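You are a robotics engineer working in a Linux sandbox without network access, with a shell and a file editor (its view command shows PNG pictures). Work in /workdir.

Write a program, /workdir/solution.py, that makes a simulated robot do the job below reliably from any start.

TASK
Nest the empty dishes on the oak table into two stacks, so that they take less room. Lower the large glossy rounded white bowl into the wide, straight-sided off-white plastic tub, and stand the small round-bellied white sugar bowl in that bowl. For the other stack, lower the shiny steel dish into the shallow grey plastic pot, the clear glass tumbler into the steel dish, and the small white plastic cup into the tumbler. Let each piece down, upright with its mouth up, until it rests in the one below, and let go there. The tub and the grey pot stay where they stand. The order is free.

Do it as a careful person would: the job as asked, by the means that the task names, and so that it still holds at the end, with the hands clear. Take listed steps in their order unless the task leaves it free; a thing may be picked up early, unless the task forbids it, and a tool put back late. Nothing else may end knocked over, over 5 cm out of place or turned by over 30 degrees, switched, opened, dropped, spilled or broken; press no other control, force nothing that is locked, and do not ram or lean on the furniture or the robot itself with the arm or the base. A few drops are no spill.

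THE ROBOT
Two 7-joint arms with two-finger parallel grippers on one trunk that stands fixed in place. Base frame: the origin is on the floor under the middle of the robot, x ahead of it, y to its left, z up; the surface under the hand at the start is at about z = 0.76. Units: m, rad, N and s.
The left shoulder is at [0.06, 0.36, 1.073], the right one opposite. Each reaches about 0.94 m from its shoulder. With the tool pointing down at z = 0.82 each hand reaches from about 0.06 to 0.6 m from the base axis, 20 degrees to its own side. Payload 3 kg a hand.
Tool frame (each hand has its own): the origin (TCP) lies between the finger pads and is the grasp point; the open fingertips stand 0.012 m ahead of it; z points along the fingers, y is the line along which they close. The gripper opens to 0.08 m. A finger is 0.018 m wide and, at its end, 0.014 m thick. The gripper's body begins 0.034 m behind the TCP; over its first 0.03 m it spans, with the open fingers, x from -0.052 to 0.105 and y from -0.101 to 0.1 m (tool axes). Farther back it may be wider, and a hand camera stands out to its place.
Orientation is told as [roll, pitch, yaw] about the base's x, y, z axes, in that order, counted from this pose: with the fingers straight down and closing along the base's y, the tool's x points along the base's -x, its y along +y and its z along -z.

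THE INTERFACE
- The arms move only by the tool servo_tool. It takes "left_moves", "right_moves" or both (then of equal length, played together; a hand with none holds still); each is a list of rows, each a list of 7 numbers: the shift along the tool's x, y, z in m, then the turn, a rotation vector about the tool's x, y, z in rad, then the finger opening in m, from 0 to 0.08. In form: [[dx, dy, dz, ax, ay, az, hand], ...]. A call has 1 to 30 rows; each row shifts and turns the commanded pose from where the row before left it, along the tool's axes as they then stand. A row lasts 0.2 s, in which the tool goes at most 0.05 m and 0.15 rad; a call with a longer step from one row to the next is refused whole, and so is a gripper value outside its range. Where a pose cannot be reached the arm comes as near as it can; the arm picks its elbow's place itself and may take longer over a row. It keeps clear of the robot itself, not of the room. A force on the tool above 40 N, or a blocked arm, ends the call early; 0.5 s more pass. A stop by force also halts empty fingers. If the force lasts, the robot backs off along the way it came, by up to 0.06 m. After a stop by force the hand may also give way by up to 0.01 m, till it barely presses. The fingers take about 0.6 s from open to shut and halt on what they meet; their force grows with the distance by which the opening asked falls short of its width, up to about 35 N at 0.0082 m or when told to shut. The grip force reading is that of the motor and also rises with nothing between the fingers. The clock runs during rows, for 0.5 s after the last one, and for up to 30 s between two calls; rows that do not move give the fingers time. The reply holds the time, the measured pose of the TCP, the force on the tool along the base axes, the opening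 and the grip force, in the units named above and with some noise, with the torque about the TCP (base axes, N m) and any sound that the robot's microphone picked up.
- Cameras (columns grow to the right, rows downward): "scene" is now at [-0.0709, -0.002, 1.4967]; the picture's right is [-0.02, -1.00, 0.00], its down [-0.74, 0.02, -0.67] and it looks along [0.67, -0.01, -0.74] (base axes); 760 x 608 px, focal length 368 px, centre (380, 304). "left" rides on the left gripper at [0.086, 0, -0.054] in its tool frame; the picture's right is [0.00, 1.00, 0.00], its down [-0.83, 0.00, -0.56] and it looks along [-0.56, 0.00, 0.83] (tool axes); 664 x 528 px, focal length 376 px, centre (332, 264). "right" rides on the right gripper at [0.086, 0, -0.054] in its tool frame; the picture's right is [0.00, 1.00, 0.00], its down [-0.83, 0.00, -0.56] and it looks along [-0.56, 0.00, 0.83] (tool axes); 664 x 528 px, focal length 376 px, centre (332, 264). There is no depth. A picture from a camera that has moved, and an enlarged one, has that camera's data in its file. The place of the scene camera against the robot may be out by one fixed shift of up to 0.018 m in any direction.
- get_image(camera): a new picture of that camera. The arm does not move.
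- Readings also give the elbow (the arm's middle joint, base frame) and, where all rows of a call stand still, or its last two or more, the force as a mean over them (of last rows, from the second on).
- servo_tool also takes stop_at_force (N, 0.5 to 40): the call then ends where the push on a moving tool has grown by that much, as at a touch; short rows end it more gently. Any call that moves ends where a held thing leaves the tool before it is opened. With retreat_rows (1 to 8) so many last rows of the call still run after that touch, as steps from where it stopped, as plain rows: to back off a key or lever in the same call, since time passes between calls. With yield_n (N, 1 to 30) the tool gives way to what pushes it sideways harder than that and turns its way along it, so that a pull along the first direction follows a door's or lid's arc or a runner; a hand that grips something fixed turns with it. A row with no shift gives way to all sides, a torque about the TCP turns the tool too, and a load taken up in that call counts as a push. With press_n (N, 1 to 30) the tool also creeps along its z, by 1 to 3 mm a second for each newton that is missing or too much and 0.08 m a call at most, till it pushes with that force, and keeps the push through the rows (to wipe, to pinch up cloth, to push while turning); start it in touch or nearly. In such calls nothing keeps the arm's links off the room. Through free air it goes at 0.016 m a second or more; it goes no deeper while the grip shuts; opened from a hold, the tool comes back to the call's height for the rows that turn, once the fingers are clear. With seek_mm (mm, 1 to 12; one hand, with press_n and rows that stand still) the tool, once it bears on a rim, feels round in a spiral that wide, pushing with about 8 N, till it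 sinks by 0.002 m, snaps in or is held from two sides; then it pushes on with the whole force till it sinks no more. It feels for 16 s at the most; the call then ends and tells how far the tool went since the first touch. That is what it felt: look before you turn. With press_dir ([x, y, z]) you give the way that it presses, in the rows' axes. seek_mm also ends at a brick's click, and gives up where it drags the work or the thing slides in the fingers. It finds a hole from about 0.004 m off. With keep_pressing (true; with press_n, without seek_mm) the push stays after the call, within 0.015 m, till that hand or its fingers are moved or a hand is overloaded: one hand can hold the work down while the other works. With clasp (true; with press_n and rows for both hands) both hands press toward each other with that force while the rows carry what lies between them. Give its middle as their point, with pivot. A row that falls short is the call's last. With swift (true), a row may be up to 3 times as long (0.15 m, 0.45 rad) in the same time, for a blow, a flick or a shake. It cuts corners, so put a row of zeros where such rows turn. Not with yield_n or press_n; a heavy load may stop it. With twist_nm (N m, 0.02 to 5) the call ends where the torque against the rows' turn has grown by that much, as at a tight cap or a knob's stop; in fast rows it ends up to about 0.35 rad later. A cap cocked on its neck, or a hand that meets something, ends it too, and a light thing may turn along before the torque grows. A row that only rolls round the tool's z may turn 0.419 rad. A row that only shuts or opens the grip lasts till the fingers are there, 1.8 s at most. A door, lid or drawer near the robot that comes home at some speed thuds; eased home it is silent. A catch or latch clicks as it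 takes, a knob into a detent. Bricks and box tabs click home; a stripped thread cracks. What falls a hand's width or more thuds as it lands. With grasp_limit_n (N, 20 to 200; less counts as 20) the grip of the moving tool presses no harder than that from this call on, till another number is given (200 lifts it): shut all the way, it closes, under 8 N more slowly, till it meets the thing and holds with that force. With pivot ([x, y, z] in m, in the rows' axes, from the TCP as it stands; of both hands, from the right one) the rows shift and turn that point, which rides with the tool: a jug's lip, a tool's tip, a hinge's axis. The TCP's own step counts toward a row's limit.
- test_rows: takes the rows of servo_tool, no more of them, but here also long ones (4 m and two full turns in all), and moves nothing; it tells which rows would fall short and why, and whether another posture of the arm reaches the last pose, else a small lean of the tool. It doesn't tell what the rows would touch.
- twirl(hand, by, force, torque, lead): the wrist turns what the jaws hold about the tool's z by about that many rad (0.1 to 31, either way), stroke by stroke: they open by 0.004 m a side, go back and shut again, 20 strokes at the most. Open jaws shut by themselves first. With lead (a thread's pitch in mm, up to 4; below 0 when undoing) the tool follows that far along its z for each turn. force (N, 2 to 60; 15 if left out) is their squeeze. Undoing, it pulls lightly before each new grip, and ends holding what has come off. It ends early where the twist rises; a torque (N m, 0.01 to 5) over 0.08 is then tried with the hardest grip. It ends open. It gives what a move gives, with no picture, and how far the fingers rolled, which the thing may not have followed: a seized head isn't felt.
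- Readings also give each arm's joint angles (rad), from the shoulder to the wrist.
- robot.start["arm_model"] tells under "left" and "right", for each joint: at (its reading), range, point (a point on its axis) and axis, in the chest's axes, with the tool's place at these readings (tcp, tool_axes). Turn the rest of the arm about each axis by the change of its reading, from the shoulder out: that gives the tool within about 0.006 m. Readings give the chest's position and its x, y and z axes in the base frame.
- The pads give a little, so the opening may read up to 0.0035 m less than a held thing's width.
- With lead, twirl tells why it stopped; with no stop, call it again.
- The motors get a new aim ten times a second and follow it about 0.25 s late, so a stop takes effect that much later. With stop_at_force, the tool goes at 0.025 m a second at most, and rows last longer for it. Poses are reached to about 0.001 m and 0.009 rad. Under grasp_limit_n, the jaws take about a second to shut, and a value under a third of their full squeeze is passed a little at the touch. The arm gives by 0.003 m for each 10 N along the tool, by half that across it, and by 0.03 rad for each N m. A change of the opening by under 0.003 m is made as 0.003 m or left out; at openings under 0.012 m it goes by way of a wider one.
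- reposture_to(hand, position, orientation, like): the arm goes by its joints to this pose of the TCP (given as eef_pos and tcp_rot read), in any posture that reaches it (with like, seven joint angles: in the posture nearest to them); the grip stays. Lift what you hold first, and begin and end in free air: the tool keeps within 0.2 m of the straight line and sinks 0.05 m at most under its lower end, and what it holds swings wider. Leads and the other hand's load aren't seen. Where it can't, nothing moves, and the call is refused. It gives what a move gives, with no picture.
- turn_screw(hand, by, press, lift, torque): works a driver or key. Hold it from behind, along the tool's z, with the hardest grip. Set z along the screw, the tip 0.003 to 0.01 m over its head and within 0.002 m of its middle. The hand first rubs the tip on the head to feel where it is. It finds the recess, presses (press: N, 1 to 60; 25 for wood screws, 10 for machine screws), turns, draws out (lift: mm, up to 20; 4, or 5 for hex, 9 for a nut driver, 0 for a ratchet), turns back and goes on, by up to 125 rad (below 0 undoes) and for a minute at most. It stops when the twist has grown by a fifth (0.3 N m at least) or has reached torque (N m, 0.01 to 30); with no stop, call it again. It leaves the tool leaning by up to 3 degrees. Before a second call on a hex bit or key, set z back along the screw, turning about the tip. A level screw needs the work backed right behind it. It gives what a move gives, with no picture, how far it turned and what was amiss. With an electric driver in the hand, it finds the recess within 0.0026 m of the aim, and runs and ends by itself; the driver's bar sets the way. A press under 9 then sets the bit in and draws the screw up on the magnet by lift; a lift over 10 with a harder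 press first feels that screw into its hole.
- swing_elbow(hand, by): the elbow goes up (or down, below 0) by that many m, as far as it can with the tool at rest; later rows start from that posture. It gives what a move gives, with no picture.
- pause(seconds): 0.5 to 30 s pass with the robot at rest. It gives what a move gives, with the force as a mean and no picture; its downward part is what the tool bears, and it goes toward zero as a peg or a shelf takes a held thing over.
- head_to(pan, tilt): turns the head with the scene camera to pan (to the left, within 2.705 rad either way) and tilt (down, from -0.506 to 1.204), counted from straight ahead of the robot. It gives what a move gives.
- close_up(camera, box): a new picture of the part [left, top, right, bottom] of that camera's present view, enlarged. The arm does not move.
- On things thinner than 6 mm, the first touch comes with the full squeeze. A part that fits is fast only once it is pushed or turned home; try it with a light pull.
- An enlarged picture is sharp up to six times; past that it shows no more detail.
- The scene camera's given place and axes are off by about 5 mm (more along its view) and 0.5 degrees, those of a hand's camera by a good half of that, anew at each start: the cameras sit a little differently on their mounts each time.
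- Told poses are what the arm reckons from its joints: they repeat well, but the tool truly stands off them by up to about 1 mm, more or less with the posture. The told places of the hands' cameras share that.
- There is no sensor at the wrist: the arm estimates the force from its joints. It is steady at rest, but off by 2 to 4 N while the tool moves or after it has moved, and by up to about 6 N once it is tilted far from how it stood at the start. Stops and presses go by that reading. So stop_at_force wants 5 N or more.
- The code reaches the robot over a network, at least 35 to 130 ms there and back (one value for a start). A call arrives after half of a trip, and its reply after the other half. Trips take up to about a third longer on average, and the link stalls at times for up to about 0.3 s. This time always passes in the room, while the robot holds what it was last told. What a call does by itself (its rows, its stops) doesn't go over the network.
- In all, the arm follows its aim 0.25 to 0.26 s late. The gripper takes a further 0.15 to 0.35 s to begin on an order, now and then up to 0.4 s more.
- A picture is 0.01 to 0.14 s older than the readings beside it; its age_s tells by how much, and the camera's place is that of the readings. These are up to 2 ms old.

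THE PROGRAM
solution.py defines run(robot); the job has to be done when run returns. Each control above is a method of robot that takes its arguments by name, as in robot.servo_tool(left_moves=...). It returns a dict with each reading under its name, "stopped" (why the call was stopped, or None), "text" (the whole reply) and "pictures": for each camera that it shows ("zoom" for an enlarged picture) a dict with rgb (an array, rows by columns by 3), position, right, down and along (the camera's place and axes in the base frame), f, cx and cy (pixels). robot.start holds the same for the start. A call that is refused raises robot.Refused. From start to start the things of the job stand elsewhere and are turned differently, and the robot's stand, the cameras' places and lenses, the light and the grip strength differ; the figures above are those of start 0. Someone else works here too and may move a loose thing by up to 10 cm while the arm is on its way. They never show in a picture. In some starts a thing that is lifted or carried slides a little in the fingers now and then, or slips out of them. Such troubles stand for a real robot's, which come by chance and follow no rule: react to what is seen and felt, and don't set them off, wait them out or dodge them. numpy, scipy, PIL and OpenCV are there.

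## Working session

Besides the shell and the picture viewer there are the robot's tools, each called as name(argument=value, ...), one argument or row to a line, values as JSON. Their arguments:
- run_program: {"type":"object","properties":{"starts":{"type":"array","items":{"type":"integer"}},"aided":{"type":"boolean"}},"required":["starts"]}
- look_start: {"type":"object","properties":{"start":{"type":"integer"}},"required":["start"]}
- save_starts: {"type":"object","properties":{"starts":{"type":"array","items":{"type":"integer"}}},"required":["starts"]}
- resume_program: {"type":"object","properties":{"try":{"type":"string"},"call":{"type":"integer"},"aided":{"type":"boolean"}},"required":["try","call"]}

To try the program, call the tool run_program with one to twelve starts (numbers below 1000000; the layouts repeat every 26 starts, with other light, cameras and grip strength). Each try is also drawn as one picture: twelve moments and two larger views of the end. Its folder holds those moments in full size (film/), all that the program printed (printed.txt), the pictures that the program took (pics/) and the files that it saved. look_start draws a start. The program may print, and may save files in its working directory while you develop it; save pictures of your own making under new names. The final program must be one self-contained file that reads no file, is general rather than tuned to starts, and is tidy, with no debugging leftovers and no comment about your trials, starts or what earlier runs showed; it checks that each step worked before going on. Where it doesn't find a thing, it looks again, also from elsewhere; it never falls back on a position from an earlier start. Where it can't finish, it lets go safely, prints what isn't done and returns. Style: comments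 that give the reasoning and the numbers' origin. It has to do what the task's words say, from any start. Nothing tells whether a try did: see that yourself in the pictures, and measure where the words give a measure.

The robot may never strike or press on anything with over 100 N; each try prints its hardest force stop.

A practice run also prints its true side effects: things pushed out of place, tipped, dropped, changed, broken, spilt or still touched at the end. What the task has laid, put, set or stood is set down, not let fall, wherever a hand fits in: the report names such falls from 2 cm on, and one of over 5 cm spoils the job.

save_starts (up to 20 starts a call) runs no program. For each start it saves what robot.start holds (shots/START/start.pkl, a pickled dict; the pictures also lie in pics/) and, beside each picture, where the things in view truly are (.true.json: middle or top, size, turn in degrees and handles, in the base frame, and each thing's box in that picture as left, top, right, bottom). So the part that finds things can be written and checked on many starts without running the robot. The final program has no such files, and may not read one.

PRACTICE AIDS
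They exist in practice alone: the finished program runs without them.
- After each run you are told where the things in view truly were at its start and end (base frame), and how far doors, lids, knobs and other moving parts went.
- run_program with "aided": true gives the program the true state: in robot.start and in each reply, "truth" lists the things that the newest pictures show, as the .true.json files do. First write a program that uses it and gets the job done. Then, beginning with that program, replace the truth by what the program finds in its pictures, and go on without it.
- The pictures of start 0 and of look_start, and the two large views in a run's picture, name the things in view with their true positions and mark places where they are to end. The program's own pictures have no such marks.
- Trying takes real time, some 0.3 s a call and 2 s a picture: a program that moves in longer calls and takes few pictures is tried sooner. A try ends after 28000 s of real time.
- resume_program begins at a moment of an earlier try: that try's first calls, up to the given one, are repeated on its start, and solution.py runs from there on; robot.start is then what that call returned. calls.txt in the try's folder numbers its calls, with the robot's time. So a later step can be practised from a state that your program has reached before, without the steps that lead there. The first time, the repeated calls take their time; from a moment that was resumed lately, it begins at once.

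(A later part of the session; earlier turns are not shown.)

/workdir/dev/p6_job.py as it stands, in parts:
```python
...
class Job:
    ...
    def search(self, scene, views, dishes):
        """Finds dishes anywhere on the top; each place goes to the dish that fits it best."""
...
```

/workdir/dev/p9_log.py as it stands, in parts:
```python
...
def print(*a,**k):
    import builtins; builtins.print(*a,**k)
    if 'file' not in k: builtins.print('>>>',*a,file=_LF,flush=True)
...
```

run_program(
  starts=[210,211,214,215,216,217],
  aided=true,
)

```text
start 210: the program ran to its end; ended at 335 s after 190 calls; force stops 0; side effects: none; picture: runs/016_start210/film.png
truly, at the start (base frame, m): bowl middle [0.618, 0.125, 0.805], turned -95.0 degrees; white tub top [0.529, -0.29, 0.763], turned -90.0 degrees; sugar bowl middle [0.87, 0.009, 0.792], turned 162.0 degrees; desk bowl top [0.618, 0.125, 0.764], turned -95.0 degrees; coin dish middle [0.767, 0.328, 0.778], turned 69.0 degrees; shelf lid top [0.605, 0.312, 0.764], turned 110.0 degrees; tumbler middle [0.405, 0.223, 0.806], turned -52.0 degrees; coin dish top [0.767, 0.328, 0.762], turned 69.0 degrees; plastic cup middle [0.461, 0.104, 0.805], turned 165.0 degrees; shelf tumbler top [0.405, 0.223, 0.772], turned -52.0 degrees; cleaner bottle middle [0.761, -0.151, 0.84], turned -80.0 degrees; silver tinsel bag middle [0.744, -0.264, 0.817]; big carton left flap middle [0.85, -0.376, 1.035], turned to 140.8 degrees (shut 0.0, open 260.0); screwdriver middle [0.397, -0.165, 0.768], turned -86.0 degrees; plastic tub middle [0.529, -0.29, 0.798], turned -90.0 degrees; plastic pot middle [0.605, 0.312, 0.78], turned 110.0 degrees
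truly, at the end (base frame, m): bowl middle [0.528, -0.29, 0.824], turned -89.0 degrees; sugar bowl middle [0.532, -0.289, 0.815], turned -172.0 degrees; coin dish middle [0.607, 0.312, 0.782], turned 69.0 degrees; shelf lid top [0.607, 0.312, 0.764], turned 109.0 degrees; tumbler middle [0.608, 0.313, 0.814], turned -51.0 degrees; coin dish top [0.607, 0.312, 0.766], turned 69.0 degrees; plastic cup middle [0.606, 0.313, 0.825], turned 165.0 degrees; shelf tumbler top [0.608, 0.313, 0.78], turned -51.0 degrees; plastic tub middle [0.528, -0.29, 0.798], turned -89.0 degrees
truly, parts that move: big carton left flap turns from 0 (shut) to 260 (open) degrees: 140.8 at the start, 140.8 to 140.8 on the way, 140.8 at the end

start 211: the program ran to its end; ended at 413 s after 223 calls; force stops 0; side effects: none; picture: runs/016_start211/film.png
truly, at the start (base frame, m): bowl middle [0.496, -0.05, 0.805], turned 161.0 degrees; white tub top [0.429, -0.29, 0.763], turned -90.0 degrees; sugar bowl middle [0.707, 0.187, 0.792], turned -116.0 degrees; desk bowl top [0.496, -0.05, 0.764], turned 161.0 degrees; coin dish middle [0.716, 0.473, 0.778], turned 101.0 degrees; shelf lid top [0.509, 0.152, 0.764], turned -176.0 degrees; tumbler middle [0.538, 0.289, 0.806], turned -112.0 degrees; coin dish top [0.716, 0.473, 0.762], turned 101.0 degrees; plastic cup middle [0.271, 0.3, 0.805], turned 22.0 degrees; shelf tumbler top [0.538, 0.289, 0.772], turned -112.0 degrees; cleaner bottle middle [0.661, -0.151, 0.84], turned -80.0 degrees; plastic pot middle [0.509, 0.152, 0.78], turned -176.0 degrees; screwdriver middle [0.298, -0.165, 0.768], turned -86.0 degrees; paper sheet middle [0.293, -0.091, 0.76], its own corners [[0.21, -0.243, 0.76], [0.39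, -0.235, 0.76], [0.377, 0.061, 0.764], [0.197, 0.054, 0.76]], 100% lying open; silver tinsel bag middle [0.644, -0.264, 0.817]; plastic tub middle [0.429, -0.29, 0.798], turned -90.0 degrees
truly, at the end (base frame, m): bowl middle [0.428, -0.29, 0.834], turned 121.0 degrees; sugar bowl middle [0.429, -0.29, 0.825], turned -117.0 degrees; desk bowl top [0.428, -0.29, 0.793], turned 121.0 degrees; coin dish middle [0.509, 0.152, 0.782], turned -116.0 degrees; shelf lid top [0.51, 0.152, 0.764], turned -176.0 degrees; tumbler middle [0.508, 0.151, 0.814], turned -112.0 degrees; coin dish top [0.509, 0.152, 0.766], turned -116.0 degrees; plastic cup middle [0.51, 0.152, 0.825], turned 21.0 degrees; shelf tumbler top [0.508, 0.151, 0.78], turned -112.0 degrees; big carton left flap middle [0.75, -0.376, 1.035], turned to 140.8 degrees (shut 0.0, open 260.0); small speaker middle [0.57, -0.358, 0.815], turned -90.0 degrees; plastic tub middle [0.429, -0.29, 0.798], turned -89.0 degrees
truly, parts that move: big carton left flap turns from 0 (shut) to 260 (open) degrees: 140.8 at the start, 140.8 to 140.8 on the way, 140.8 at the end
Looking again: the bowl didn't come to rest at the right depth.

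start 214: the program ran to its end; ended at 402 s after 217 calls; force stops 0; side effects: none; picture: runs/016_start214/film.png
truly, at the start (base frame, m): bowl middle [0.528, -0.044, 0.805], turned -2.0 degrees; white tub top [0.479, -0.34, 0.763], turned -90.0 degrees; sugar bowl middle [0.759, 0.116, 0.792], turned 125.0 degrees; desk bowl top [0.528, -0.044, 0.764], turned -2.0 degrees; coin dish middle [0.493, 0.428, 0.778], turned -28.0 degrees; shelf lid top [0.493, 0.136, 0.764], turned 99.0 degrees; tumbler middle [0.323, 0.208, 0.806], turned -124.0 degrees; coin dish top [0.493, 0.428, 0.762], turned -28.0 degrees; plastic cup middle [0.322, 0.095, 0.805], turned 166.0 degrees; cleaner bottle middle [0.711, -0.201, 0.84], turned -80.0 degrees; silver tinsel bag middle [0.694, -0.314, 0.817]; screwdriver middle [0.348, -0.215, 0.768], turned -86.0 degrees; plastic tub middle [0.479, -0.34, 0.798], turned -90.0 degrees; paper sheet middle [0.343, -0.141, 0.76], its own corners [[0.26, -0.293, 0.76], [0.44, -0.285, 0.76], [0.427, 0.011, 0.764], [0.247, 0.004, 0.76]], 100% lying open; big carton left flap middle [0.8, -0.426, 1.035], turned to 140.8 degrees (shut 0.0, open 260.0); small speaker middle [0.62, -0.408, 0.815], turned -90.0 degrees
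truly, at the end (base frame, m): bowl middle [0.479, -0.339, 0.824], turned 12.0 degrees; sugar bowl middle [0.483, -0.34, 0.815], turned 145.0 degrees; desk bowl top [0.478, -0.34, 0.782], turned 12.0 degrees; coin dish middle [0.498, 0.136, 0.782], turned -29.0 degrees; shelf lid top [0.496, 0.136, 0.764], turned 99.0 degrees; tumbler middle [0.498, 0.14, 0.814], turned -117.0 degrees; coin dish top [0.498, 0.136, 0.766], turned -29.0 degrees; plastic cup middle [0.498, 0.143, 0.825], turned 165.0 degrees; shelf tumbler top [0.498, 0.14, 0.78], turned -117.0 degrees; plastic tub middle [0.479, -0.339, 0.798], turned -90.0 degrees; small speaker middle [0.62, -0.408, 0.815], turned -90.0 degrees; big carton left flap middle [0.8, -0.426, 1.035], turned to 140.8 degrees (shut 0.0, open 260.0)
truly, parts that move: big carton left flap turns from 0 (shut) to 260 (open) degrees: 140.8 at the start, 140.8 to 140.8 on the way, 140.8 at the end
Looking again: the sugar bowl isn't where it was.

start 215: the program ran to its end; ended at 384 s after 214 calls; force stops 0; side effects: none; picture: runs/016_start215/film.png
truly, at the start (base frame, m): bowl middle [0.551, -0.209, 0.805], turned 91.0 degrees; white tub top [0.479, -0.39, 0.763], turned -90.0 degrees; sugar bowl middle [0.767, -0.084, 0.792], turned 145.0 degrees; desk bowl top [0.551, -0.209, 0.764], turned 91.0 degrees; coin dish middle [0.689, 0.09, 0.778], turned 170.0 degrees; shelf lid top [0.509, 0.07, 0.764], turned -87.0 degrees; tumbler middle [0.344, 0.339, 0.806], turned -138.0 degrees; coin dish top [0.689, 0.09, 0.762], turned 170.0 degrees; plastic cup middle [0.474, 0.196, 0.805], turned -24.0 degrees; cleaner bottle middle [0.711, -0.251, 0.84], turned -80.0 degrees; plastic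 pot middle [0.509, 0.07, 0.78], turned -87.0 degrees; screwdriver middle [0.347, -0.265, 0.768], turned -86.0 degrees; paper sheet middle [0.343, -0.191, 0.76], its own corners [[0.26, -0.343, 0.76], [0.44, -0.335, 0.76], [0.427, -0.039, 0.764], [0.247, -0.046, 0.76]], 100% lying open; silver tinsel bag middle [0.694, -0.364, 0.817]; plastic tub middle [0.479, -0.39, 0.798], turned -90.0 degrees
truly, at the end (base frame, m): bowl middle [0.478, -0.39, 0.824], turned 90.0 degrees; white tub top [0.478, -0.39, 0.763], turned -90.0 degrees; sugar bowl middle [0.484, -0.393, 0.815], turned 99.0 degrees; desk bowl top [0.478, -0.39, 0.782], turned 90.0 degrees; coin dish middle [0.511, 0.07, 0.782], turned -164.0 degrees; shelf lid top [0.51, 0.07, 0.764], turned -87.0 degrees; tumbler middle [0.511, 0.071, 0.814], turned -137.0 degrees; coin dish top [0.511, 0.07, 0.766], turned -164.0 degrees; plastic cup middle [0.51, 0.073, 0.825], turned 5.0 degrees; shelf tumbler top [0.511, 0.071, 0.78], turned -137.0 degrees; plastic tub middle [0.478, -0.39, 0.798], turned -90.0 degrees; small speaker middle [0.62, -0.458, 0.815], turned -90.0 degrees; big carton left flap middle [0.8, -0.476, 1.035], turned to 140.8 degrees (shut 0.0, open 260.0); screwdriver middle [0.348, -0.265, 0.768], turned -86.0 degrees
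truly, parts that move: big carton left flap turns from 0 (shut) to 260 (open) degrees: 140.8 at the start, 140.8 to 140.8 on the way, 140.8 at the end
Looking again: the sugar bowl isn't where it was.
Looking again: the steel dish doesn't stand as it should.

start 216: the program ran to its end; ended at 312 s after 167 calls; force stops 0; side effects: none; picture: runs/016_start216/film.png
truly, at the start (base frame, m): bowl middle [0.585, -0.134, 0.805], turned 3.0 degrees; white tub top [0.529, -0.44, 0.763], turned -90.0 degrees; sugar bowl middle [0.8, -0.133, 0.792], turned 134.0 degrees; desk bowl top [0.585, -0.134, 0.764], turned 3.0 degrees; coin dish middle [0.826, 0.29, 0.778], turned 16.0 degrees; shelf lid top [0.837, 0.063, 0.764], turned -7.0 degrees; tumbler middle [0.426, 0.15, 0.806], turned 151.0 degrees; coin dish top [0.826, 0.29, 0.762], turned 16.0 degrees; plastic cup middle [0.656, 0.011, 0.805], turned -122.0 degrees; cleaner bottle middle [0.761, -0.301, 0.84], turned -80.0 degrees; silver tinsel bag middle [0.744, -0.414, 0.817]; big carton left flap middle [0.85, -0.526, 1.035], turned to 140.8 degrees (shut 0.0, open 260.0); plastic tub middle [0.529, -0.44, 0.798], turned -90.0 degrees; screwdriver middle [0.398, -0.315, 0.768], turned -86.0 degrees; small speaker middle [0.67, -0.508, 0.815], turned -90.0 degrees; paper sheet middle [0.393, -0.241, 0.76], its own corners [[0.31, -0.393, 0.76], [0.49, -0.385, 0.76], [0.477, -0.089, 0.764], [0.297, -0.096, 0.76]], 100% lying open
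truly, at the end (base frame, m): bowl middle [0.528, -0.439, 0.824], turned -13.0 degrees; white tub top [0.528, -0.439, 0.763], turned -90.0 degrees; sugar bowl middle [0.527, -0.439, 0.815], turned 146.0 degrees; desk bowl top [0.528, -0.439, 0.782], turned -13.0 degrees; coin dish middle [0.837, 0.063, 0.782], turned -53.0 degrees; shelf lid top [0.837, 0.062, 0.764], turned -7.0 degrees; tumbler middle [0.839, 0.063, 0.814], turned -118.0 degrees; coin dish top [0.837, 0.063, 0.766], turned -53.0 degrees; plastic cup middle [0.841, 0.061, 0.825], turned -107.0 degrees; shelf tumbler top [0.839, 0.063, 0.78], turned -118.0 degrees; plastic tub middle [0.528, -0.439, 0.798], turned -90.0 degrees; screwdriver middle [0.398, -0.315, 0.768], turned -86.0 degrees
truly, parts that move: big carton left flap turns from 0 (shut) to 260 (open) degrees: 140.8 at the start, 140.8 to 140.8 on the way, 140.8 at the end

start 217: the program ran to its end; ended at 355 s after 193 calls; force stops 0; side effects: none; picture: runs/016_start217/film.png
truly, at the start (base frame, m): bowl middle [0.55, -0.13, 0.805], turned -90.0 degrees; white tub top [0.479, -0.39, 0.763], turned -90.0 degrees; sugar bowl middle [0.869, -0.073, 0.792], turned -124.0 degrees; desk bowl top [0.55, -0.13, 0.764], turned -90.0 degrees; coin dish middle [0.728, 0.336, 0.778], turned 158.0 degrees; shelf lid top [0.596, 0.058, 0.764], turned 44.0 degrees; tumbler middle [0.444, 0.18, 0.806], turned 145.0 degrees; coin dish top [0.728, 0.336, 0.762], turned 158.0 degrees; plastic cup middle [0.45, 0.066, 0.805], turned -105.0 degrees; cleaner bottle middle [0.711, -0.251, 0.84], turned -80.0 degrees; screwdriver middle [0.347, -0.265, 0.768], turned -86.0 degrees; paper sheet middle [0.343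, -0.191, 0.76], its own corners [[0.26, -0.343, 0.76], [0.44, -0.335, 0.76], [0.427, -0.039, 0.764], [0.247, -0.046, 0.76]], 100% lying open; plastic pot middle [0.596, 0.058, 0.78], turned 44.0 degrees; plastic tub middle [0.479, -0.39, 0.798], turned -90.0 degrees; silver tinsel bag middle [0.694, -0.364, 0.817]; small speaker middle [0.62, -0.458, 0.815], turned -90.0 degrees
truly, at the end (base frame, m): bowl middle [0.478, -0.389, 0.824], turned -66.0 degrees; white tub top [0.478, -0.389, 0.763], turned -92.0 degrees; sugar bowl middle [0.479, -0.387, 0.815], turned -163.0 degrees; desk bowl top [0.478, -0.389, 0.782], turned -66.0 degrees; coin dish middle [0.596, 0.058, 0.782], turned 160.0 degrees; shelf lid top [0.596, 0.058, 0.764], turned 45.0 degrees; tumbler middle [0.595, 0.059, 0.814], turned 145.0 degrees; coin dish top [0.596, 0.058, 0.766], turned 160.0 degrees; plastic cup middle [0.593, 0.059, 0.825], turned -121.0 degrees; shelf tumbler top [0.595, 0.059, 0.78], turned 145.0 degrees; plastic tub middle [0.478, -0.389, 0.798], turned -92.0 degrees; small speaker middle [0.62, -0.458, 0.815], turned -90.0 degrees; big carton left flap middle [0.8, -0.476, 1.035], turned to 140.8 degrees (shut 0.0, open 260.0); screwdriver middle [0.347, -0.265, 0.768], turned -86.0 degrees
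truly, parts that move: big carton left flap turns from 0 (shut) to 260 (open) degrees: 140.8 at the start, 140.8 to 140.8 on the way, 140.8 at the end
```

```bash
cd /workdir; cat > dev/sumlog.py <<'E'
import sys,glob,re
for d in sys.argv[1:]:
    L=open(d+'/log.txt').read().split('\n'); print('==',d); held=[]; cur=''; line=[]
    for i,l in enumerate(L):
        if 'ROUTE' in l:
            m=re.search(r'ROUTE (\w+).*?(left|right) \[(.*?)\] (\S+) lift (\S+) cost (\S+) (\S+)',l); cur=m[1]
            line.append('\n  %s %s %s p%s h%s c%s%s:'%(l.split()[0],cur,m[2][0],m[3].split()[1],m[5],m[6],'' if m[7]=='None' else ' VIA'))
        elif 'TOUCH' in l:
            z=float(re.search(r'off \[(.*?)\]',l)[1].split()[2]); line.append('T%+.1f'%(z-20))
        elif ' held ' in l:
            m=re.search(r'sup (\S+) d \[(.*?)\](?: err \[(.*?)\] tilt (\S+))?',l); dd=[float(x) for x in m[2].split()]
            line.append('H(%s dz%+.1f t%s)'%(m[1],dd[2],m[4] or '%.1f'%(57.3e-3*(dd[3]**2+dd[4]**2)**.5)))
        elif 'confirm' in l:
            m=re.search(r'confirm (\w+).*? (\d) sup (\S+)',l)
            if m[2]=='1': line.append(m[3]+('NO' if l.endswith('NO') else ''))
            elif l.endswith('NO') or float(m[3])<.36: line.append('S:%s%s'%(m[1],m[3]))
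        elif '>>>' in l or 'FAILED' in l: line.append('\n    '+l[:150])
        elif 'missing' in l and 'missing []' not in l: line.append('\n    '+l[l.index('missing'):])
    print(' '.join(line))
E
python dev/sumlog.py runs/016*
```

```text
== runs/016_start210

  [25 bowl l p0. h0.860 c0.03: 0.58 0.50 H(0.52 dz+0.4 t0.4/1) H(0.54 dz+1.5 t1.3/1) 0.41 T+0.2 0.55 
  [60 sugar l p-0.55 h0.785 c1.97 VIA: 0.57 0.32 H(0.44 dz+0.1 t1.3/2) H(0.48 dz+1.2 t3.2/2) T+3.9 
  [82 sugar r p0. h0.895 c0.05: 0.51 0.46 H(0.39 dz+1.0 t0.7/0) H(0.38 dz+1.1 t1.2/0) 0.52 T+0.5 0.52 
  [105 steel l p0. h0.825 c0.00: 0.57 0.52 H(0.45 dz+0.9 t1.1/1) H(0.46 dz+1.1 t1.3/1) 0.49 T+1.0 0.48 
  [127 tumbler l p0. h0.825 c0.82: 0.49 0.45 H(0.47 dz-0.3 t0.8/1) H(0.48 dz+0.4 t1.3/1) 0.54 T+2.0 0.52 
  [149 cup l p0. h0.885 c0.00: 0.44 0.40 H(0.48 dz+0.7 t0.7/1) H(0.46 dz+0.5 t0.9/1) 0.50 T+2.8 0.45
== runs/016_start211

  [27 bowl l p0. h0.860 c0.01: 0.58 0.51 H(0.51 dz-0.4 t1.0/2) H(0.50 dz-1.2 t0.9/2) 0.41 T-11.7 T+0.1 
    >>> Looking again: the bowl didn't come to rest at the right depth. 
  [81 steel l p-0.38 h0.880 c2.86: 0.54 0.44 H(0.53 dz+1.2 t0.9/0) H(0.51 dz+1.2 t0.8/0) 0.47 T+0.7 0.41 
  [104 tumbler l p0. h0.825 c0.00: 0.51 0.48 H(0.47 dz+0.3 t0.2/0) H(0.47 dz+0.3 t0.2/0) 0.54 T+2.0 0.50 
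  [126 cup r p0. h0.885 c0.00: 0.46 0.43 H(0.37 dz+0.3 t0.6/0) H(0.37 dz+0.0 t0.9/0) 0.50 T+2.5 0.43 
  [148 bowl l p0. h0.860 c0.05: 0.58 0.51 H(0.50 dz-0.7 t1.1/1) H(0.49 dz-2.4 t1.7/1) 0.42 T+16.7 T+10.4 T+8.2 T+11.6 0.49 
  [182 sugar l p0. h0.905 c0.18: 0.52 0.47 H(0.34 dz+0.3 t0.1/0) H(0.37 dz+0.9 t0.3/0) 0.54 T-0.4 0.54
== runs/016_start214

  [26 bowl r p0. h0.860 c0.02: 0.55 0.52 H(0.44 dz-0.6 t0.6/1) H(0.49 dz-1.0 t2.8/1) 0.43 T+14.8 T+11.8 T-0.3 0.49 
  [57 sugar l p0. h0.785 c0.00 VIA: 0.51 0.10NO 
    >>> Looking again: the sugar bowl isn't where it was. S:sugar0.21 S:sugar0.04 
  [87 steel l p0. h0.825 c0.09: 0.51 0.52 H(0.48 dz+3.6 t0.9/1) H(0.49 dz+3.8 t1.3/1) 0.42 T+3.7 0.47 
  [109 tumbler r p0. h0.825 c0.04: 0.51 0.48 H(0.50 dz+1.0 t0.7/1) H(0.50 dz+1.0 t0.5/1) 0.51 T+2.7 0.51 
  [131 cup r p0. h0.885 c0.00: 0.46 0.38 H(0.38 dz+0.6 t1.0/1) H(0.37 dz+0.7 t0.6/1) 0.50 T+2.2 0.45 
  [155 sugar l p-0.2 h0.785 c0.40 VIA: 0.52 0.50 H(0.47 dz+3.1 t0.4/0) H(0.48 dz+4.1 t0.8/0) T+3.2 
  [176 sugar r p0. h0.895 c0.21: 0.49 0.46 H(0.42 dz+0.0 t0.8/0) H(0.42 dz+0.0 t1.1/0) 0.51 T+0.4 0.55
== runs/016_start215

  [25 bowl r p0. h0.860 c0.02: 0.56 0.35 H(0.48 dz+0.4 t0.8/1) H(0.48 dz+0.4 t1.5/1) 0.41 T+5.7 T+11.9 T+0.3 0.50 
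  [56 sugar r p0. h0.960 c1.43: 0.42 -0.00NO 
    >>> Looking again: the sugar bowl isn't where it was. S:sugar0.03 S:sugar0.02 
  [86 steel r p0. h0.825 c0.14: 0.59 0.52 H(0.46 dz-0.1 t0.5/0) H(0.45 dz+0.1 t1.2/0) 0.53 T-0.4 0.48 
    >>> Looking again: the steel dish doesn't stand as it should. 
  [128 tumbler r p0. h0.875 c0.00: 0.49 0.44 H(0.53 dz+0.6 t1.1/1) H(0.53 dz+1.3 t0.9/1) 0.53 T+2.0 0.52 
  [150 cup r p0. h0.885 c0.00: 0.44 0.44 H(0.39 dz+0.7 t0.9/1) H(0.38 dz+0.5 t0.5/1) 0.50 T+2.5 0.42 
  [173 sugar r p0. h0.895 c0.30: 0.46 0.46 H(0.42 dz+0.4 t0.7/0) H(0.42 dz+0.4 t1.1/0) 0.54 T+0.2 0.55
== runs/016_start216

  [24 bowl r p0. h0.860 c0.02: 0.56 0.49 H(0.44 dz+1.5 t2.1/2) H(0.44 dz-3.4 t5.4/2) 0.38 T+15.9 T+7.0 T+11.9 T+1.1 0.49 
  [58 sugar r p0. h0.925 c0.74: 0.47 0.39 H(0.42 dz+2.3 t0.5/0) H(0.41 dz+2.3 t0.6/0) 0.56 T-0.1 0.55 
  [80 steel l p-0.38 h0.825 c0.85: 0.54 0.47 H(0.49 dz+1.1 t0.6/0) H(0.49 dz+1.3 t0.7/0) 0.47 T+0.4 0.50 
  [103 tumbler l p-0.38 h0.870 c0.91: 0.51 0.42 H(0.48 dz+1.6 t0.7/1) H(0.48 dz+1.4 t0.9/1) 0.52 T+3.2 0.54 
  [126 cup l p-0.38 h0.885 c0.76: 0.43 0.45 H(0.43 dz+1.6 t0.5/1) H(0.42 dz+1.7 t0.8/1) 0.48 T+3.4 0.43
== runs/016_start217

  [27 bowl r p0. h0.860 c0.04: 0.58 0.52 H(0.45 dz-1.1 t1.0/1) H(0.45 dz-4.8 t4.0/1) 0.44 T+13.3 T+1.3 0.48 
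  [66 sugar r p0.55 h0.785 c1.36 VIA: 0.48 0.52 H(0.41 dz+0.9 t1.0/1) H(0.36 dz-11.0 t3.3/1) T+2.7 
  [86 sugar r p0. h0.895 c0.19: 0.50 0.45 H(0.41 dz-0.1 t1.1/0) H(0.40 dz-0.1 t1.1/0) 0.52 T+0.2 0.53 
  [108 steel l p0. h0.825 c0.03: 0.56 0.50 H(0.48 dz+1.5 t0.7/1) H(0.47 dz+1.9 t0.8/1) 0.47 T+1.2 0.43 
  [130 tumbler r p0. h0.870 c0.04: 0.50 0.46 H(0.49 dz-0.4 t0.7/1) H(0.49 dz-0.6 t1.0/1) 0.40 T+1.7 0.51 
  [152 cup l p0. h0.885 c0.00: 0.45 0.45 H(0.47 dz+0.9 t0.4/1) H(0.47 dz+0.6 t0.7/1) 0.49 T+3.0 0.45
```

```bash
cd /workdir && ls runs | tail -20 && wc -l dev/p*.py && cat dev/p1_head.py dev/p6_job.py
```

```text
008_start126
008_start128
009_start203
010_start203
011_start203
012_start203
013_start203
014_start203
015_start208
015_start209
015_start210
015_start211
015_start212
015_start213
016_start210
016_start211
016_start214
016_start215
016_start216
016_start217
   72 dev/p1_head.py
  258 dev/p2_vision.py
  124 dev/p3_arm.py
   76 dev/p4_table.py
  158 dev/p5_plan.py
  289 dev/p6_job.py
   76 dev/p9_log.py
  452 dev/probe1.py
 1505 total
"""Nest the dishes on the oak table into two stacks."""
from contextlib import suppress
from copy import copy
from dataclasses import dataclass

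import cv2
import numpy as np
from scipy.ndimage import binary_dilation, binary_opening, distance_transform_edt, map_coordinates, maximum_filter1d
from scipy.optimize import least_squares
from scipy.spatial.transform import Rotation

TABLE = 0.76
UP = np.array([0.0, 0.0, 1.0])
SIDE = {"left": 1.0, "right": -1.0}


@dataclass(frozen=True)
class Dish:
    """A round dish; all sizes are measured on the dishes themselves."""
    name: str
    wall: tuple           # (radius, height) of the outer wall, from the foot to the rim
    mouth: float          # inner radius at the rim
    rings: tuple          # (radius, height) of the circles that show as edges inside it
    seat: float = 0.0     # height of its foot over the foot of the dish it rests in
    play: float = 0.006   # how far that height may be off
    loose: float = 0.0    # finger opening to go in and out with
    tight: float = 0.0    # finger opening to ask for to hold it

    @property
    def rim(self):
        return self.wall[-1][0]

    @property
    def height(self):
        return self.wall[-1][1]

    @property
    def radius(self):
        return max(r for r, _ in self.wall)


TUB = Dish("tub", ((0.0762, 0), (0.0832, 0.075)), 0.080, ((0.0725, 0.003),))
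BOWL = Dish("bowl", ((0.0445, 0), (0.058, 0.0145), (0.0775, 0.039), (0.0842, 0.09)), 0.080, (), 0.018, 0.022, 0.04, 0.0)
SUGAR = Dish("sugar bowl", ((0.0285, 0), (0.029, 0.005), (0.0415, 0.022), (0.0445, 0.033), (0.042, 0.045),
                            (0.037, 0.057), (0.039, 0.065)), 0.035, ((0.035, 0.065),), 0.004, 0.01, 0.016, 0.048)
POT = Dish("grey pot", ((0.0548, 0), (0.060, 0.04)), 0.057, ((0.0516, 0.004),))
STEEL = Dish("steel dish", ((0.042, 0), (0.0548, 0.0355)), 0.0533, ((0.0403, 0.002),), 0.004, 0.006, 0.044, 0.078)
TUMBLER = Dish("tumbler", ((0.0345, 0), (0.040, 0.092)), 0.0373, ((0.0373, 0.092), (0.0334, 0.012)), 0.002, 0.006, 0.02, 0.053)
CUP = Dish("cup", ((0.026, 0), (0.0342, 0.09)), 0.031, ((0.031, 0.09), (0.0232, 0.003)), 0.012, 0.006, 0.013, 0.038)
FLAT = 2 * np.pi / 14      # the walls bear on each other with 14 flats
STACKS = ((TUB, BOWL, SUGAR), (POT, STEEL, TUMBLER, CUP))
DISHES = STACKS[0] + STACKS[1]
BELOW = {dish: below for stack in STACKS for below, dish in zip(stack, stack[1:])}


class Setback(Exception):
    """A step didn't work out, and the table has to be looked over again."""


def turn(vector):
    return Rotation.from_rotvec(vector).as_matrix()


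def unit(vectors):
    return vectors / np.linalg.norm(vectors, axis=-1, keepdims=True)


def circle(count):
    angle = np.linspace(0, 2 * np.pi, count, endpoint=False)
    return np.column_stack([np.cos(angle), np.sin(angle), np.zeros(count)])


# ---------------------------------------------------------------- the job

# Where the left hand looks from (the right one mirrors it): parked, over the near side, across, and over the far side.
OUTLOOKS = np.array([PARK, [0.38, 0.20, 1.17, 0, 0.4, 0.1], [0.60, 0.20, 1.17, 0, 0.3, -1.4], [0.67, 0.14, 1.17, 0, 0.25, 0.1]])
SURE = 0.29      # the least support that counts as having seen a dish
STILL_THERE = 0.2      # close up, its rim is partly white on white, but there is nothing else to mistake for it
TOUCH = 6      # N; the force reading is off by up to 4 N while the tool moves


class Job:
    def __init__(self, robot):
        self.robot = robot
        self.arms = [Arm(robot, side) for side in SIDE]
        self.mounts = {name: np.zeros(6) for name in MOUNT_DOUBT}
        self.table = Table()
        self.surveys = 0
        self.tries = dict.fromkeys(BELOW, 0)

    def run(self):
        """Works until a survey shows both stacks complete, or three in a row show nothing worth another try."""
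        self.robot.head_to(pan=0.0, tilt=0.85)
        idle = 0
        while idle < 3:
            idle += 1
            try:
                self.survey()
                if not self.undone():
                    return
                while dish := self.next_dish():
                    idle = 0
                    self.tries[dish] += 1
                    self.nest(dish)
            except (Setback, self.robot.Refused) as setback:
                print(f"Looking again: {setback}.")

    def undone(self):
        return [dish for dish in BELOW if dish not in self.table.nested]

    def in_place(self, dish):
        return dish in self.table.nested or dish not in BELOW and dish in self.table.poses

    def next_dish(self):
        """Of the dishes whose seat is ready, the one tried least often, so that one stack doesn't hold up the other."""
        ready = [dish for dish in self.undone()
                 if dish in self.table.poses and self.in_place(BELOW[dish]) and self.tries[dish] < 5]
        return min(ready, key=self.tries.get, default=None)

    # Looking

    def hand_view(self, arm, scale=1.0):
        picture = self.robot.get_image(camera=arm.side)["pictures"][arm.side]
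        return View(picture, self.mounts[arm.side], finger_solids(arm.pose[:3], axes_of(arm.pose), arm.opening), scale)

    def scene_view(self):
        """The part of the table within the arms' reach, enlarged."""
        whole = View(self.robot.get_image(camera="scene")["pictures"]["scene"], np.zeros(6))
        corners = whole.project(np.array([[x, y, TABLE + z] for x in (0.3, 1.0) for y in (-0.56, 0.56) for z in (0, 0.1)]))
        box = np.r_[corners.min(0) - 5, corners.max(0) + 25].clip(0, whole.tones.shape[1::-1] * 2)
        picture = self.robot.close_up(camera="scene", box=box.astype(int).tolist())["pictures"]["zoom"]
        return View(picture, self.mounts["scene"])

    def confirm(self, views, dish, guess, doubt, least=SURE):
        """The dish's pose if it is seen near the guess, else None. Inside another, it shows only its mouth."""
        body = not self.table.inside(dish, guess)
        pose = fit(views, dish, guess, np.array(doubt), body)
        return pose if support(views, dish, pose, body) > least else None

    def survey(self):
        """Looks over the whole table from the head and both hands; each time from slightly other places."""
        table, views = self.table, []
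        shift = np.array([0.03, 0.04, 0, 0, 0, 0.3]) * (0, 1, -1)[self.surveys % 3]
        self.surveys += 1
        for arm in self.arms:
            self.park(arm)
        scene = self.scene_view()
        for arm in self.arms:
            for outlook in OUTLOOKS:
                arm.move(mirrored(outlook + shift, arm.side))
                views.append(self.hand_view(arm))
            self.park(arm)
        for stack in STACKS:
            self.review(views + [scene], stack)
        self.search(scene, views, [dish for dish in DISHES if dish not in table.poses])
        table.map_clutter(scene, views)

    def review(self, views, stack):
        """Forgets the dishes that aren't where they were, unless they are seen in their seats."""
        table = self.table
        for dish in reversed(stack):
            if dish in table.poses:
                pose = self.confirm(views, dish, table.poses[dish], (0.004, 0.004, 0.002, 0.02, 0.02))
                if pose is None:
                    del table.poses[dish]
                    table.nested.discard(dish)
                else:
                    table.poses[dish][:2] = pose[:2]
            if dish not in table.poses and dish in BELOW and self.in_place(BELOW[dish]):
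                self.check_seat(views, dish)
            if dish in table.poses and table.inside(dish, table.poses[dish]):
                return      # the top of a stack hides the dishes under it, and vouches for them

    def search(self, scene, views, dishes):
        """Finds dishes anywhere on the top; each place goes to the dish that fits it best."""
        xs, ys = np.arange(0.15, 1.02, 0.002), np.arange(-0.62, 0.62, 0.002)
        offers, seen = [], {}
        for dish in dishes:
            for peak in rim_peaks(views, dish, TABLE + dish.height, xs, ys, 4):
                found = sightings(views, dish, peak, 0.004)
                if found:
                    pose = standing(dish, np.median([own for _, own, _, _ in found], axis=0))
                    found += sightings([scene], dish, pose, 0.012)
                    _, _, supports, shown = zip(*found)
                    offers.append((np.dot(supports, shown) / (sum(shown) + 0.3), dish, pose, found))
        for score, dish, pose, found in sorted(offers, key=lambda offer: -offer[0]):
            if score > SURE and dish not in seen and self.table.room(pose[:3] - dish.height * UP, clutter=False) > 0.5 * dish.rim:
                seen[dish] = pose, [sighting for sighting in found if sighting[2] > SURE]
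                self.table.poses[dish] = pose
        if len(seen) >= 4:      # fewer dishes don't pin the cameras down
            poses = calibrate(self.mounts, seen)
            for dish, pose in poses.items():
                seen[dish] = pose, [sighting for sighting in sightings(views + [scene], dish, pose, 0.0015) if sighting[2] > SURE]
            self.table.poses.update(calibrate(self.mounts, seen))

    def check_seat(self, views, dish):
        """Notes a dish that is seen in the one below: as nested if it is upright, in the middle and all the way down."""
        seat = self.table.seat(dish)
        pose = self.confirm(views, dish, seat, (0.004, 0.004, dish.play / 2, 0.03, 0.03))
        if pose is not None:
            miss = pose - seat
            if np.hypot(*miss[:2]) < 0.015 and miss[2] < dish.play and np.hypot(*miss[3:]) < 0.12:
                self.table.nested.add(dish)
                pose[2:] = pose[2] if dish is BOWL else seat[2], 0, 0      # the others stand on a floor of known height
            self.table.poses[dish] = pose

    def held_pose(self, arm, dish, lever):
        """How the dish sits in the fingers; `lever` leads from the TCP to where the middle of its rim should be."""
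        view, axes = self.hand_view(arm, 0.45), axes_of(arm.pose)
        swings = axes.T * [[0.012], [0.012], [0.09]]      # the pads settle on the wall, which turns it about the tool's z
        ways = np.block([[np.cross(swings, lever), swings[:, :2]], [0.0015 * axes.T, np.zeros((3, 2))]])
        # A rounded lip shows several edges, so a fit that takes the dish to have slid has to be clearly the better one.
        poses = [fit([view], dish, np.r_[arm.pose[:3] + lever, 0, 0], ways * np.c_[slack].T) for slack in
                 ((1, 1, 1, 1, 1, 1), (5, 7, 1, 2, 1, 4))]
        firm, slid = (support([view], dish, pose) for pose in poses)
        if max(firm, slid) < STILL_THERE:
            raise Setback(f"the {dish.name} has shifted in the fingers")
        return poses[int(slid > firm + 0.08)]

    # Handling

    def park(self, arm):
        """Straight up from wherever the hand is, then back to its side."""
        parked = mirrored(PARK, arm.side)
        if np.abs(arm.pose - parked).max() > 0.02:
            if arm.pose[2] < HIGH - 0.01:
                arm.move(at_height(arm.pose, HIGH), 0.02)
            if arm.pose[2] < 1.12:
                arm.move(gate(parked, arm.pose))
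            arm.move(parked)
        arm.tidy_posture()

    def nest(self, dish):
        """Takes a dish to its seat, by way of a free spot on the top if need be, and checks from above how it stands."""
        table = self.table
        for _ in range(3):
            route, spot = route_to_nest(self.arms, table, dish)
            arm, origin = route.arm, self.take(route, dish)
            try:
                self.carry(route, dish, origin, spot)
            except (Setback, self.robot.Refused):
                self.put_back(route, dish, origin)
                raise
            finally:
                self.release(arm, dish)
            arm.move(at_height(arm.pose, HIGH), 0.02)
            if spot is None:
                del table.poses[dish]
                self.check_seat([self.hand_view(arm, 0.6)], dish)
                if dish not in table.nested:
                    table.poses.pop(dish, None)
                    raise Setback(f"the {dish.name} doesn't stand as it should")
                return self.park(arm)
            table.poses[dish] = spot
            self.park(arm)

    def take(self, route, dish):
        """Grips the dish and returns the tool's pose there. It looks before each stage, as the dish may be moved."""
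        arm, table = route.arm, self.table
        arm.grip(dish.loose)
        grip = gripping(dish, table.poses[dish], route.take)
        arm.move(gate(arm.pose, grip))
        arm.move(at_height(grip, HIGH))
        for over, least in ((0.025, SURE), (0.0, STILL_THERE)):      # at 0.025 m the fingertips are still above the rim
            pose = self.confirm([self.hand_view(arm, 0.6)], dish, table.poses[dish], (0.003, 0.003, 0.001, 0, 0), least)
            if pose is None:
                raise Setback(f"the {dish.name} isn't where it was")
            table.poses[dish][:2] = pose[:2]
            grip = gripping(dish, table.poses[dish], route.take)
            if np.hypot(*(grip - arm.pose)[:2]) > 0.003:
                arm.move(at_height(grip, arm.pose[2]), 0.02)
            if arm.move(at_height(grip, grip[2] + over), 0.01, TOUCH + 2):
                raise Setback(f"the hand touched something on its way down to the {dish.name}")
        arm.grip(dish.tight)
        if not self.holds(arm, dish):
            arm.grip(dish.loose)
            raise Setback(f"the fingers missed the {dish.name}")
        return grip

    def holds(self, arm, dish):
        """Fingers that hold something stop short of the opening asked."""
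        return 0.0015 < abs(arm.opening - dish.tight) < abs(dish.loose - dish.tight) - 0.005

    def carry(self, route, dish, origin, spot):
        """Takes the dish to its seat, or to a spot on the top, and lowers it until it rests there."""
        arm, table = route.arm, self.table
        start, goal = table.poses[dish], table.seat(dish) if spot is None else spot
        for stop, pace in zip(route_stops(route, dish, start, goal)[4:6], (0.015, 0.03)):
            arm.move(stop, pace)
            if not self.holds(arm, dish):
                raise Setback(f"the {dish.name} slipped out")
        # The dish and its seat are seen from the same place, so the camera's own error drops out between them.
        held = self.held_pose(arm, dish, axes_of(arm.pose) @ axes_of(origin).T @ (start[:3] - origin[:3]))
        if spot is None:
            below, view = BELOW[dish], self.hand_view(arm, 0.6).without([body_of(dish, held, 0.001)])
            pose = self.confirm([view], below, table.poses[below], (0.002, 0.002, 0, 0, 0))
            if pose is None:
                raise Setback(f"the {below.name} isn't where it was")
            table.poses[below] = pose
            goal = table.seat(dish)
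        level = lean_of(held).T if np.hypot(*held[3:]) > 0.035 else np.eye(3)      # less is the picture's own scatter
        rest = swung(arm.pose, level, held[:3], goal[:3])
        arm.move(at_height(rest, arm.pose[2]), 0.01)
        if dish is BOWL and spot is None:
            self.settle_bowl(arm, rest, goal[:3])
        else:
            self.lower(arm, dish, rest)

    def lower(self, arm, dish, rest):
        """Lets the dish down until it bears on something; returns by how much that is above the tool's pose `rest`."""
        touched = (arm.move(at_height(rest, rest[2] + dish.play), 0.01, TOUCH)
                   or arm.move(at_height(rest, rest[2] - 0.02), 0.002, TOUCH))
        if not touched or arm.pose[2] > rest[2] + dish.play:
            raise Setback(f"the {dish.name} didn't come to rest at the right depth")
        return arm.pose[2] - rest[2]

    def settle_bowl(self, arm, rest, middle):
        """Feels for the turn at which the bowl goes deepest into the tub.

        Their walls bear on each other with 14 flats. Half a flat out of line, the bowl stays 0.016 m proud, and less
        by a parabola on either side. It is lifted clear for each turn, or it would drag the tub round.
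        """
        twists = np.linspace(-FLAT / 2, FLAT / 2, 27)
        misfit, twist = np.zeros(len(twists)), 0.0
        proud = self.lower(arm, BOWL, rest)
        for _ in range(3):
            if proud < 0.003:
                return
            misfit += (0.016 * (1 - (2 * ((twists - twist) / FLAT % 1) - 1) ** 2) - proud) ** 2
            twist = twists[misfit.argmin()]
            pose = swung(rest, turn(twist * UP), middle, middle)
            arm.move(at_height(arm.pose, rest[2] + BOWL.play + 0.002), 0.01)
            arm.move(at_height(pose, arm.pose[2]), 0.01)
            proud = self.lower(arm, BOWL, pose)

    def put_back(self, route, dish, origin):
        """Sets a dish that couldn't be placed down where it came from, or, if that way is barred, where it is."""
        arm = route.arm
        height = max(arm.pose[2], origin[2] + route.lift - (self.table.poses[dish][2] - dish.height))
        with suppress(Setback):
            for stop in (arm.pose, origin):
                if self.holds(arm, dish):
                    arm.move(at_height(stop, height), 0.02)
        if self.holds(arm, dish):
            with suppress(Setback):
                arm.move(at_height(arm.pose, origin[2] - 0.02), 0.003, TOUCH)

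    def release(self, arm, dish):
        """After a touch the arm is still sprung by about 0.001 m; let go like that, it would flick the light dishes round."""
        with suppress(Setback):
            arm.move(at_height(arm.pose, arm.pose[2] + 0.0016), 0.002)
        arm.grip(dish.loose)


def run(robot):
    job = Job(robot)
    job.run()
    for dish in job.undone():
        print(f"Not done: the {dish.name} isn't in the {BELOW[dish].name}.")
```

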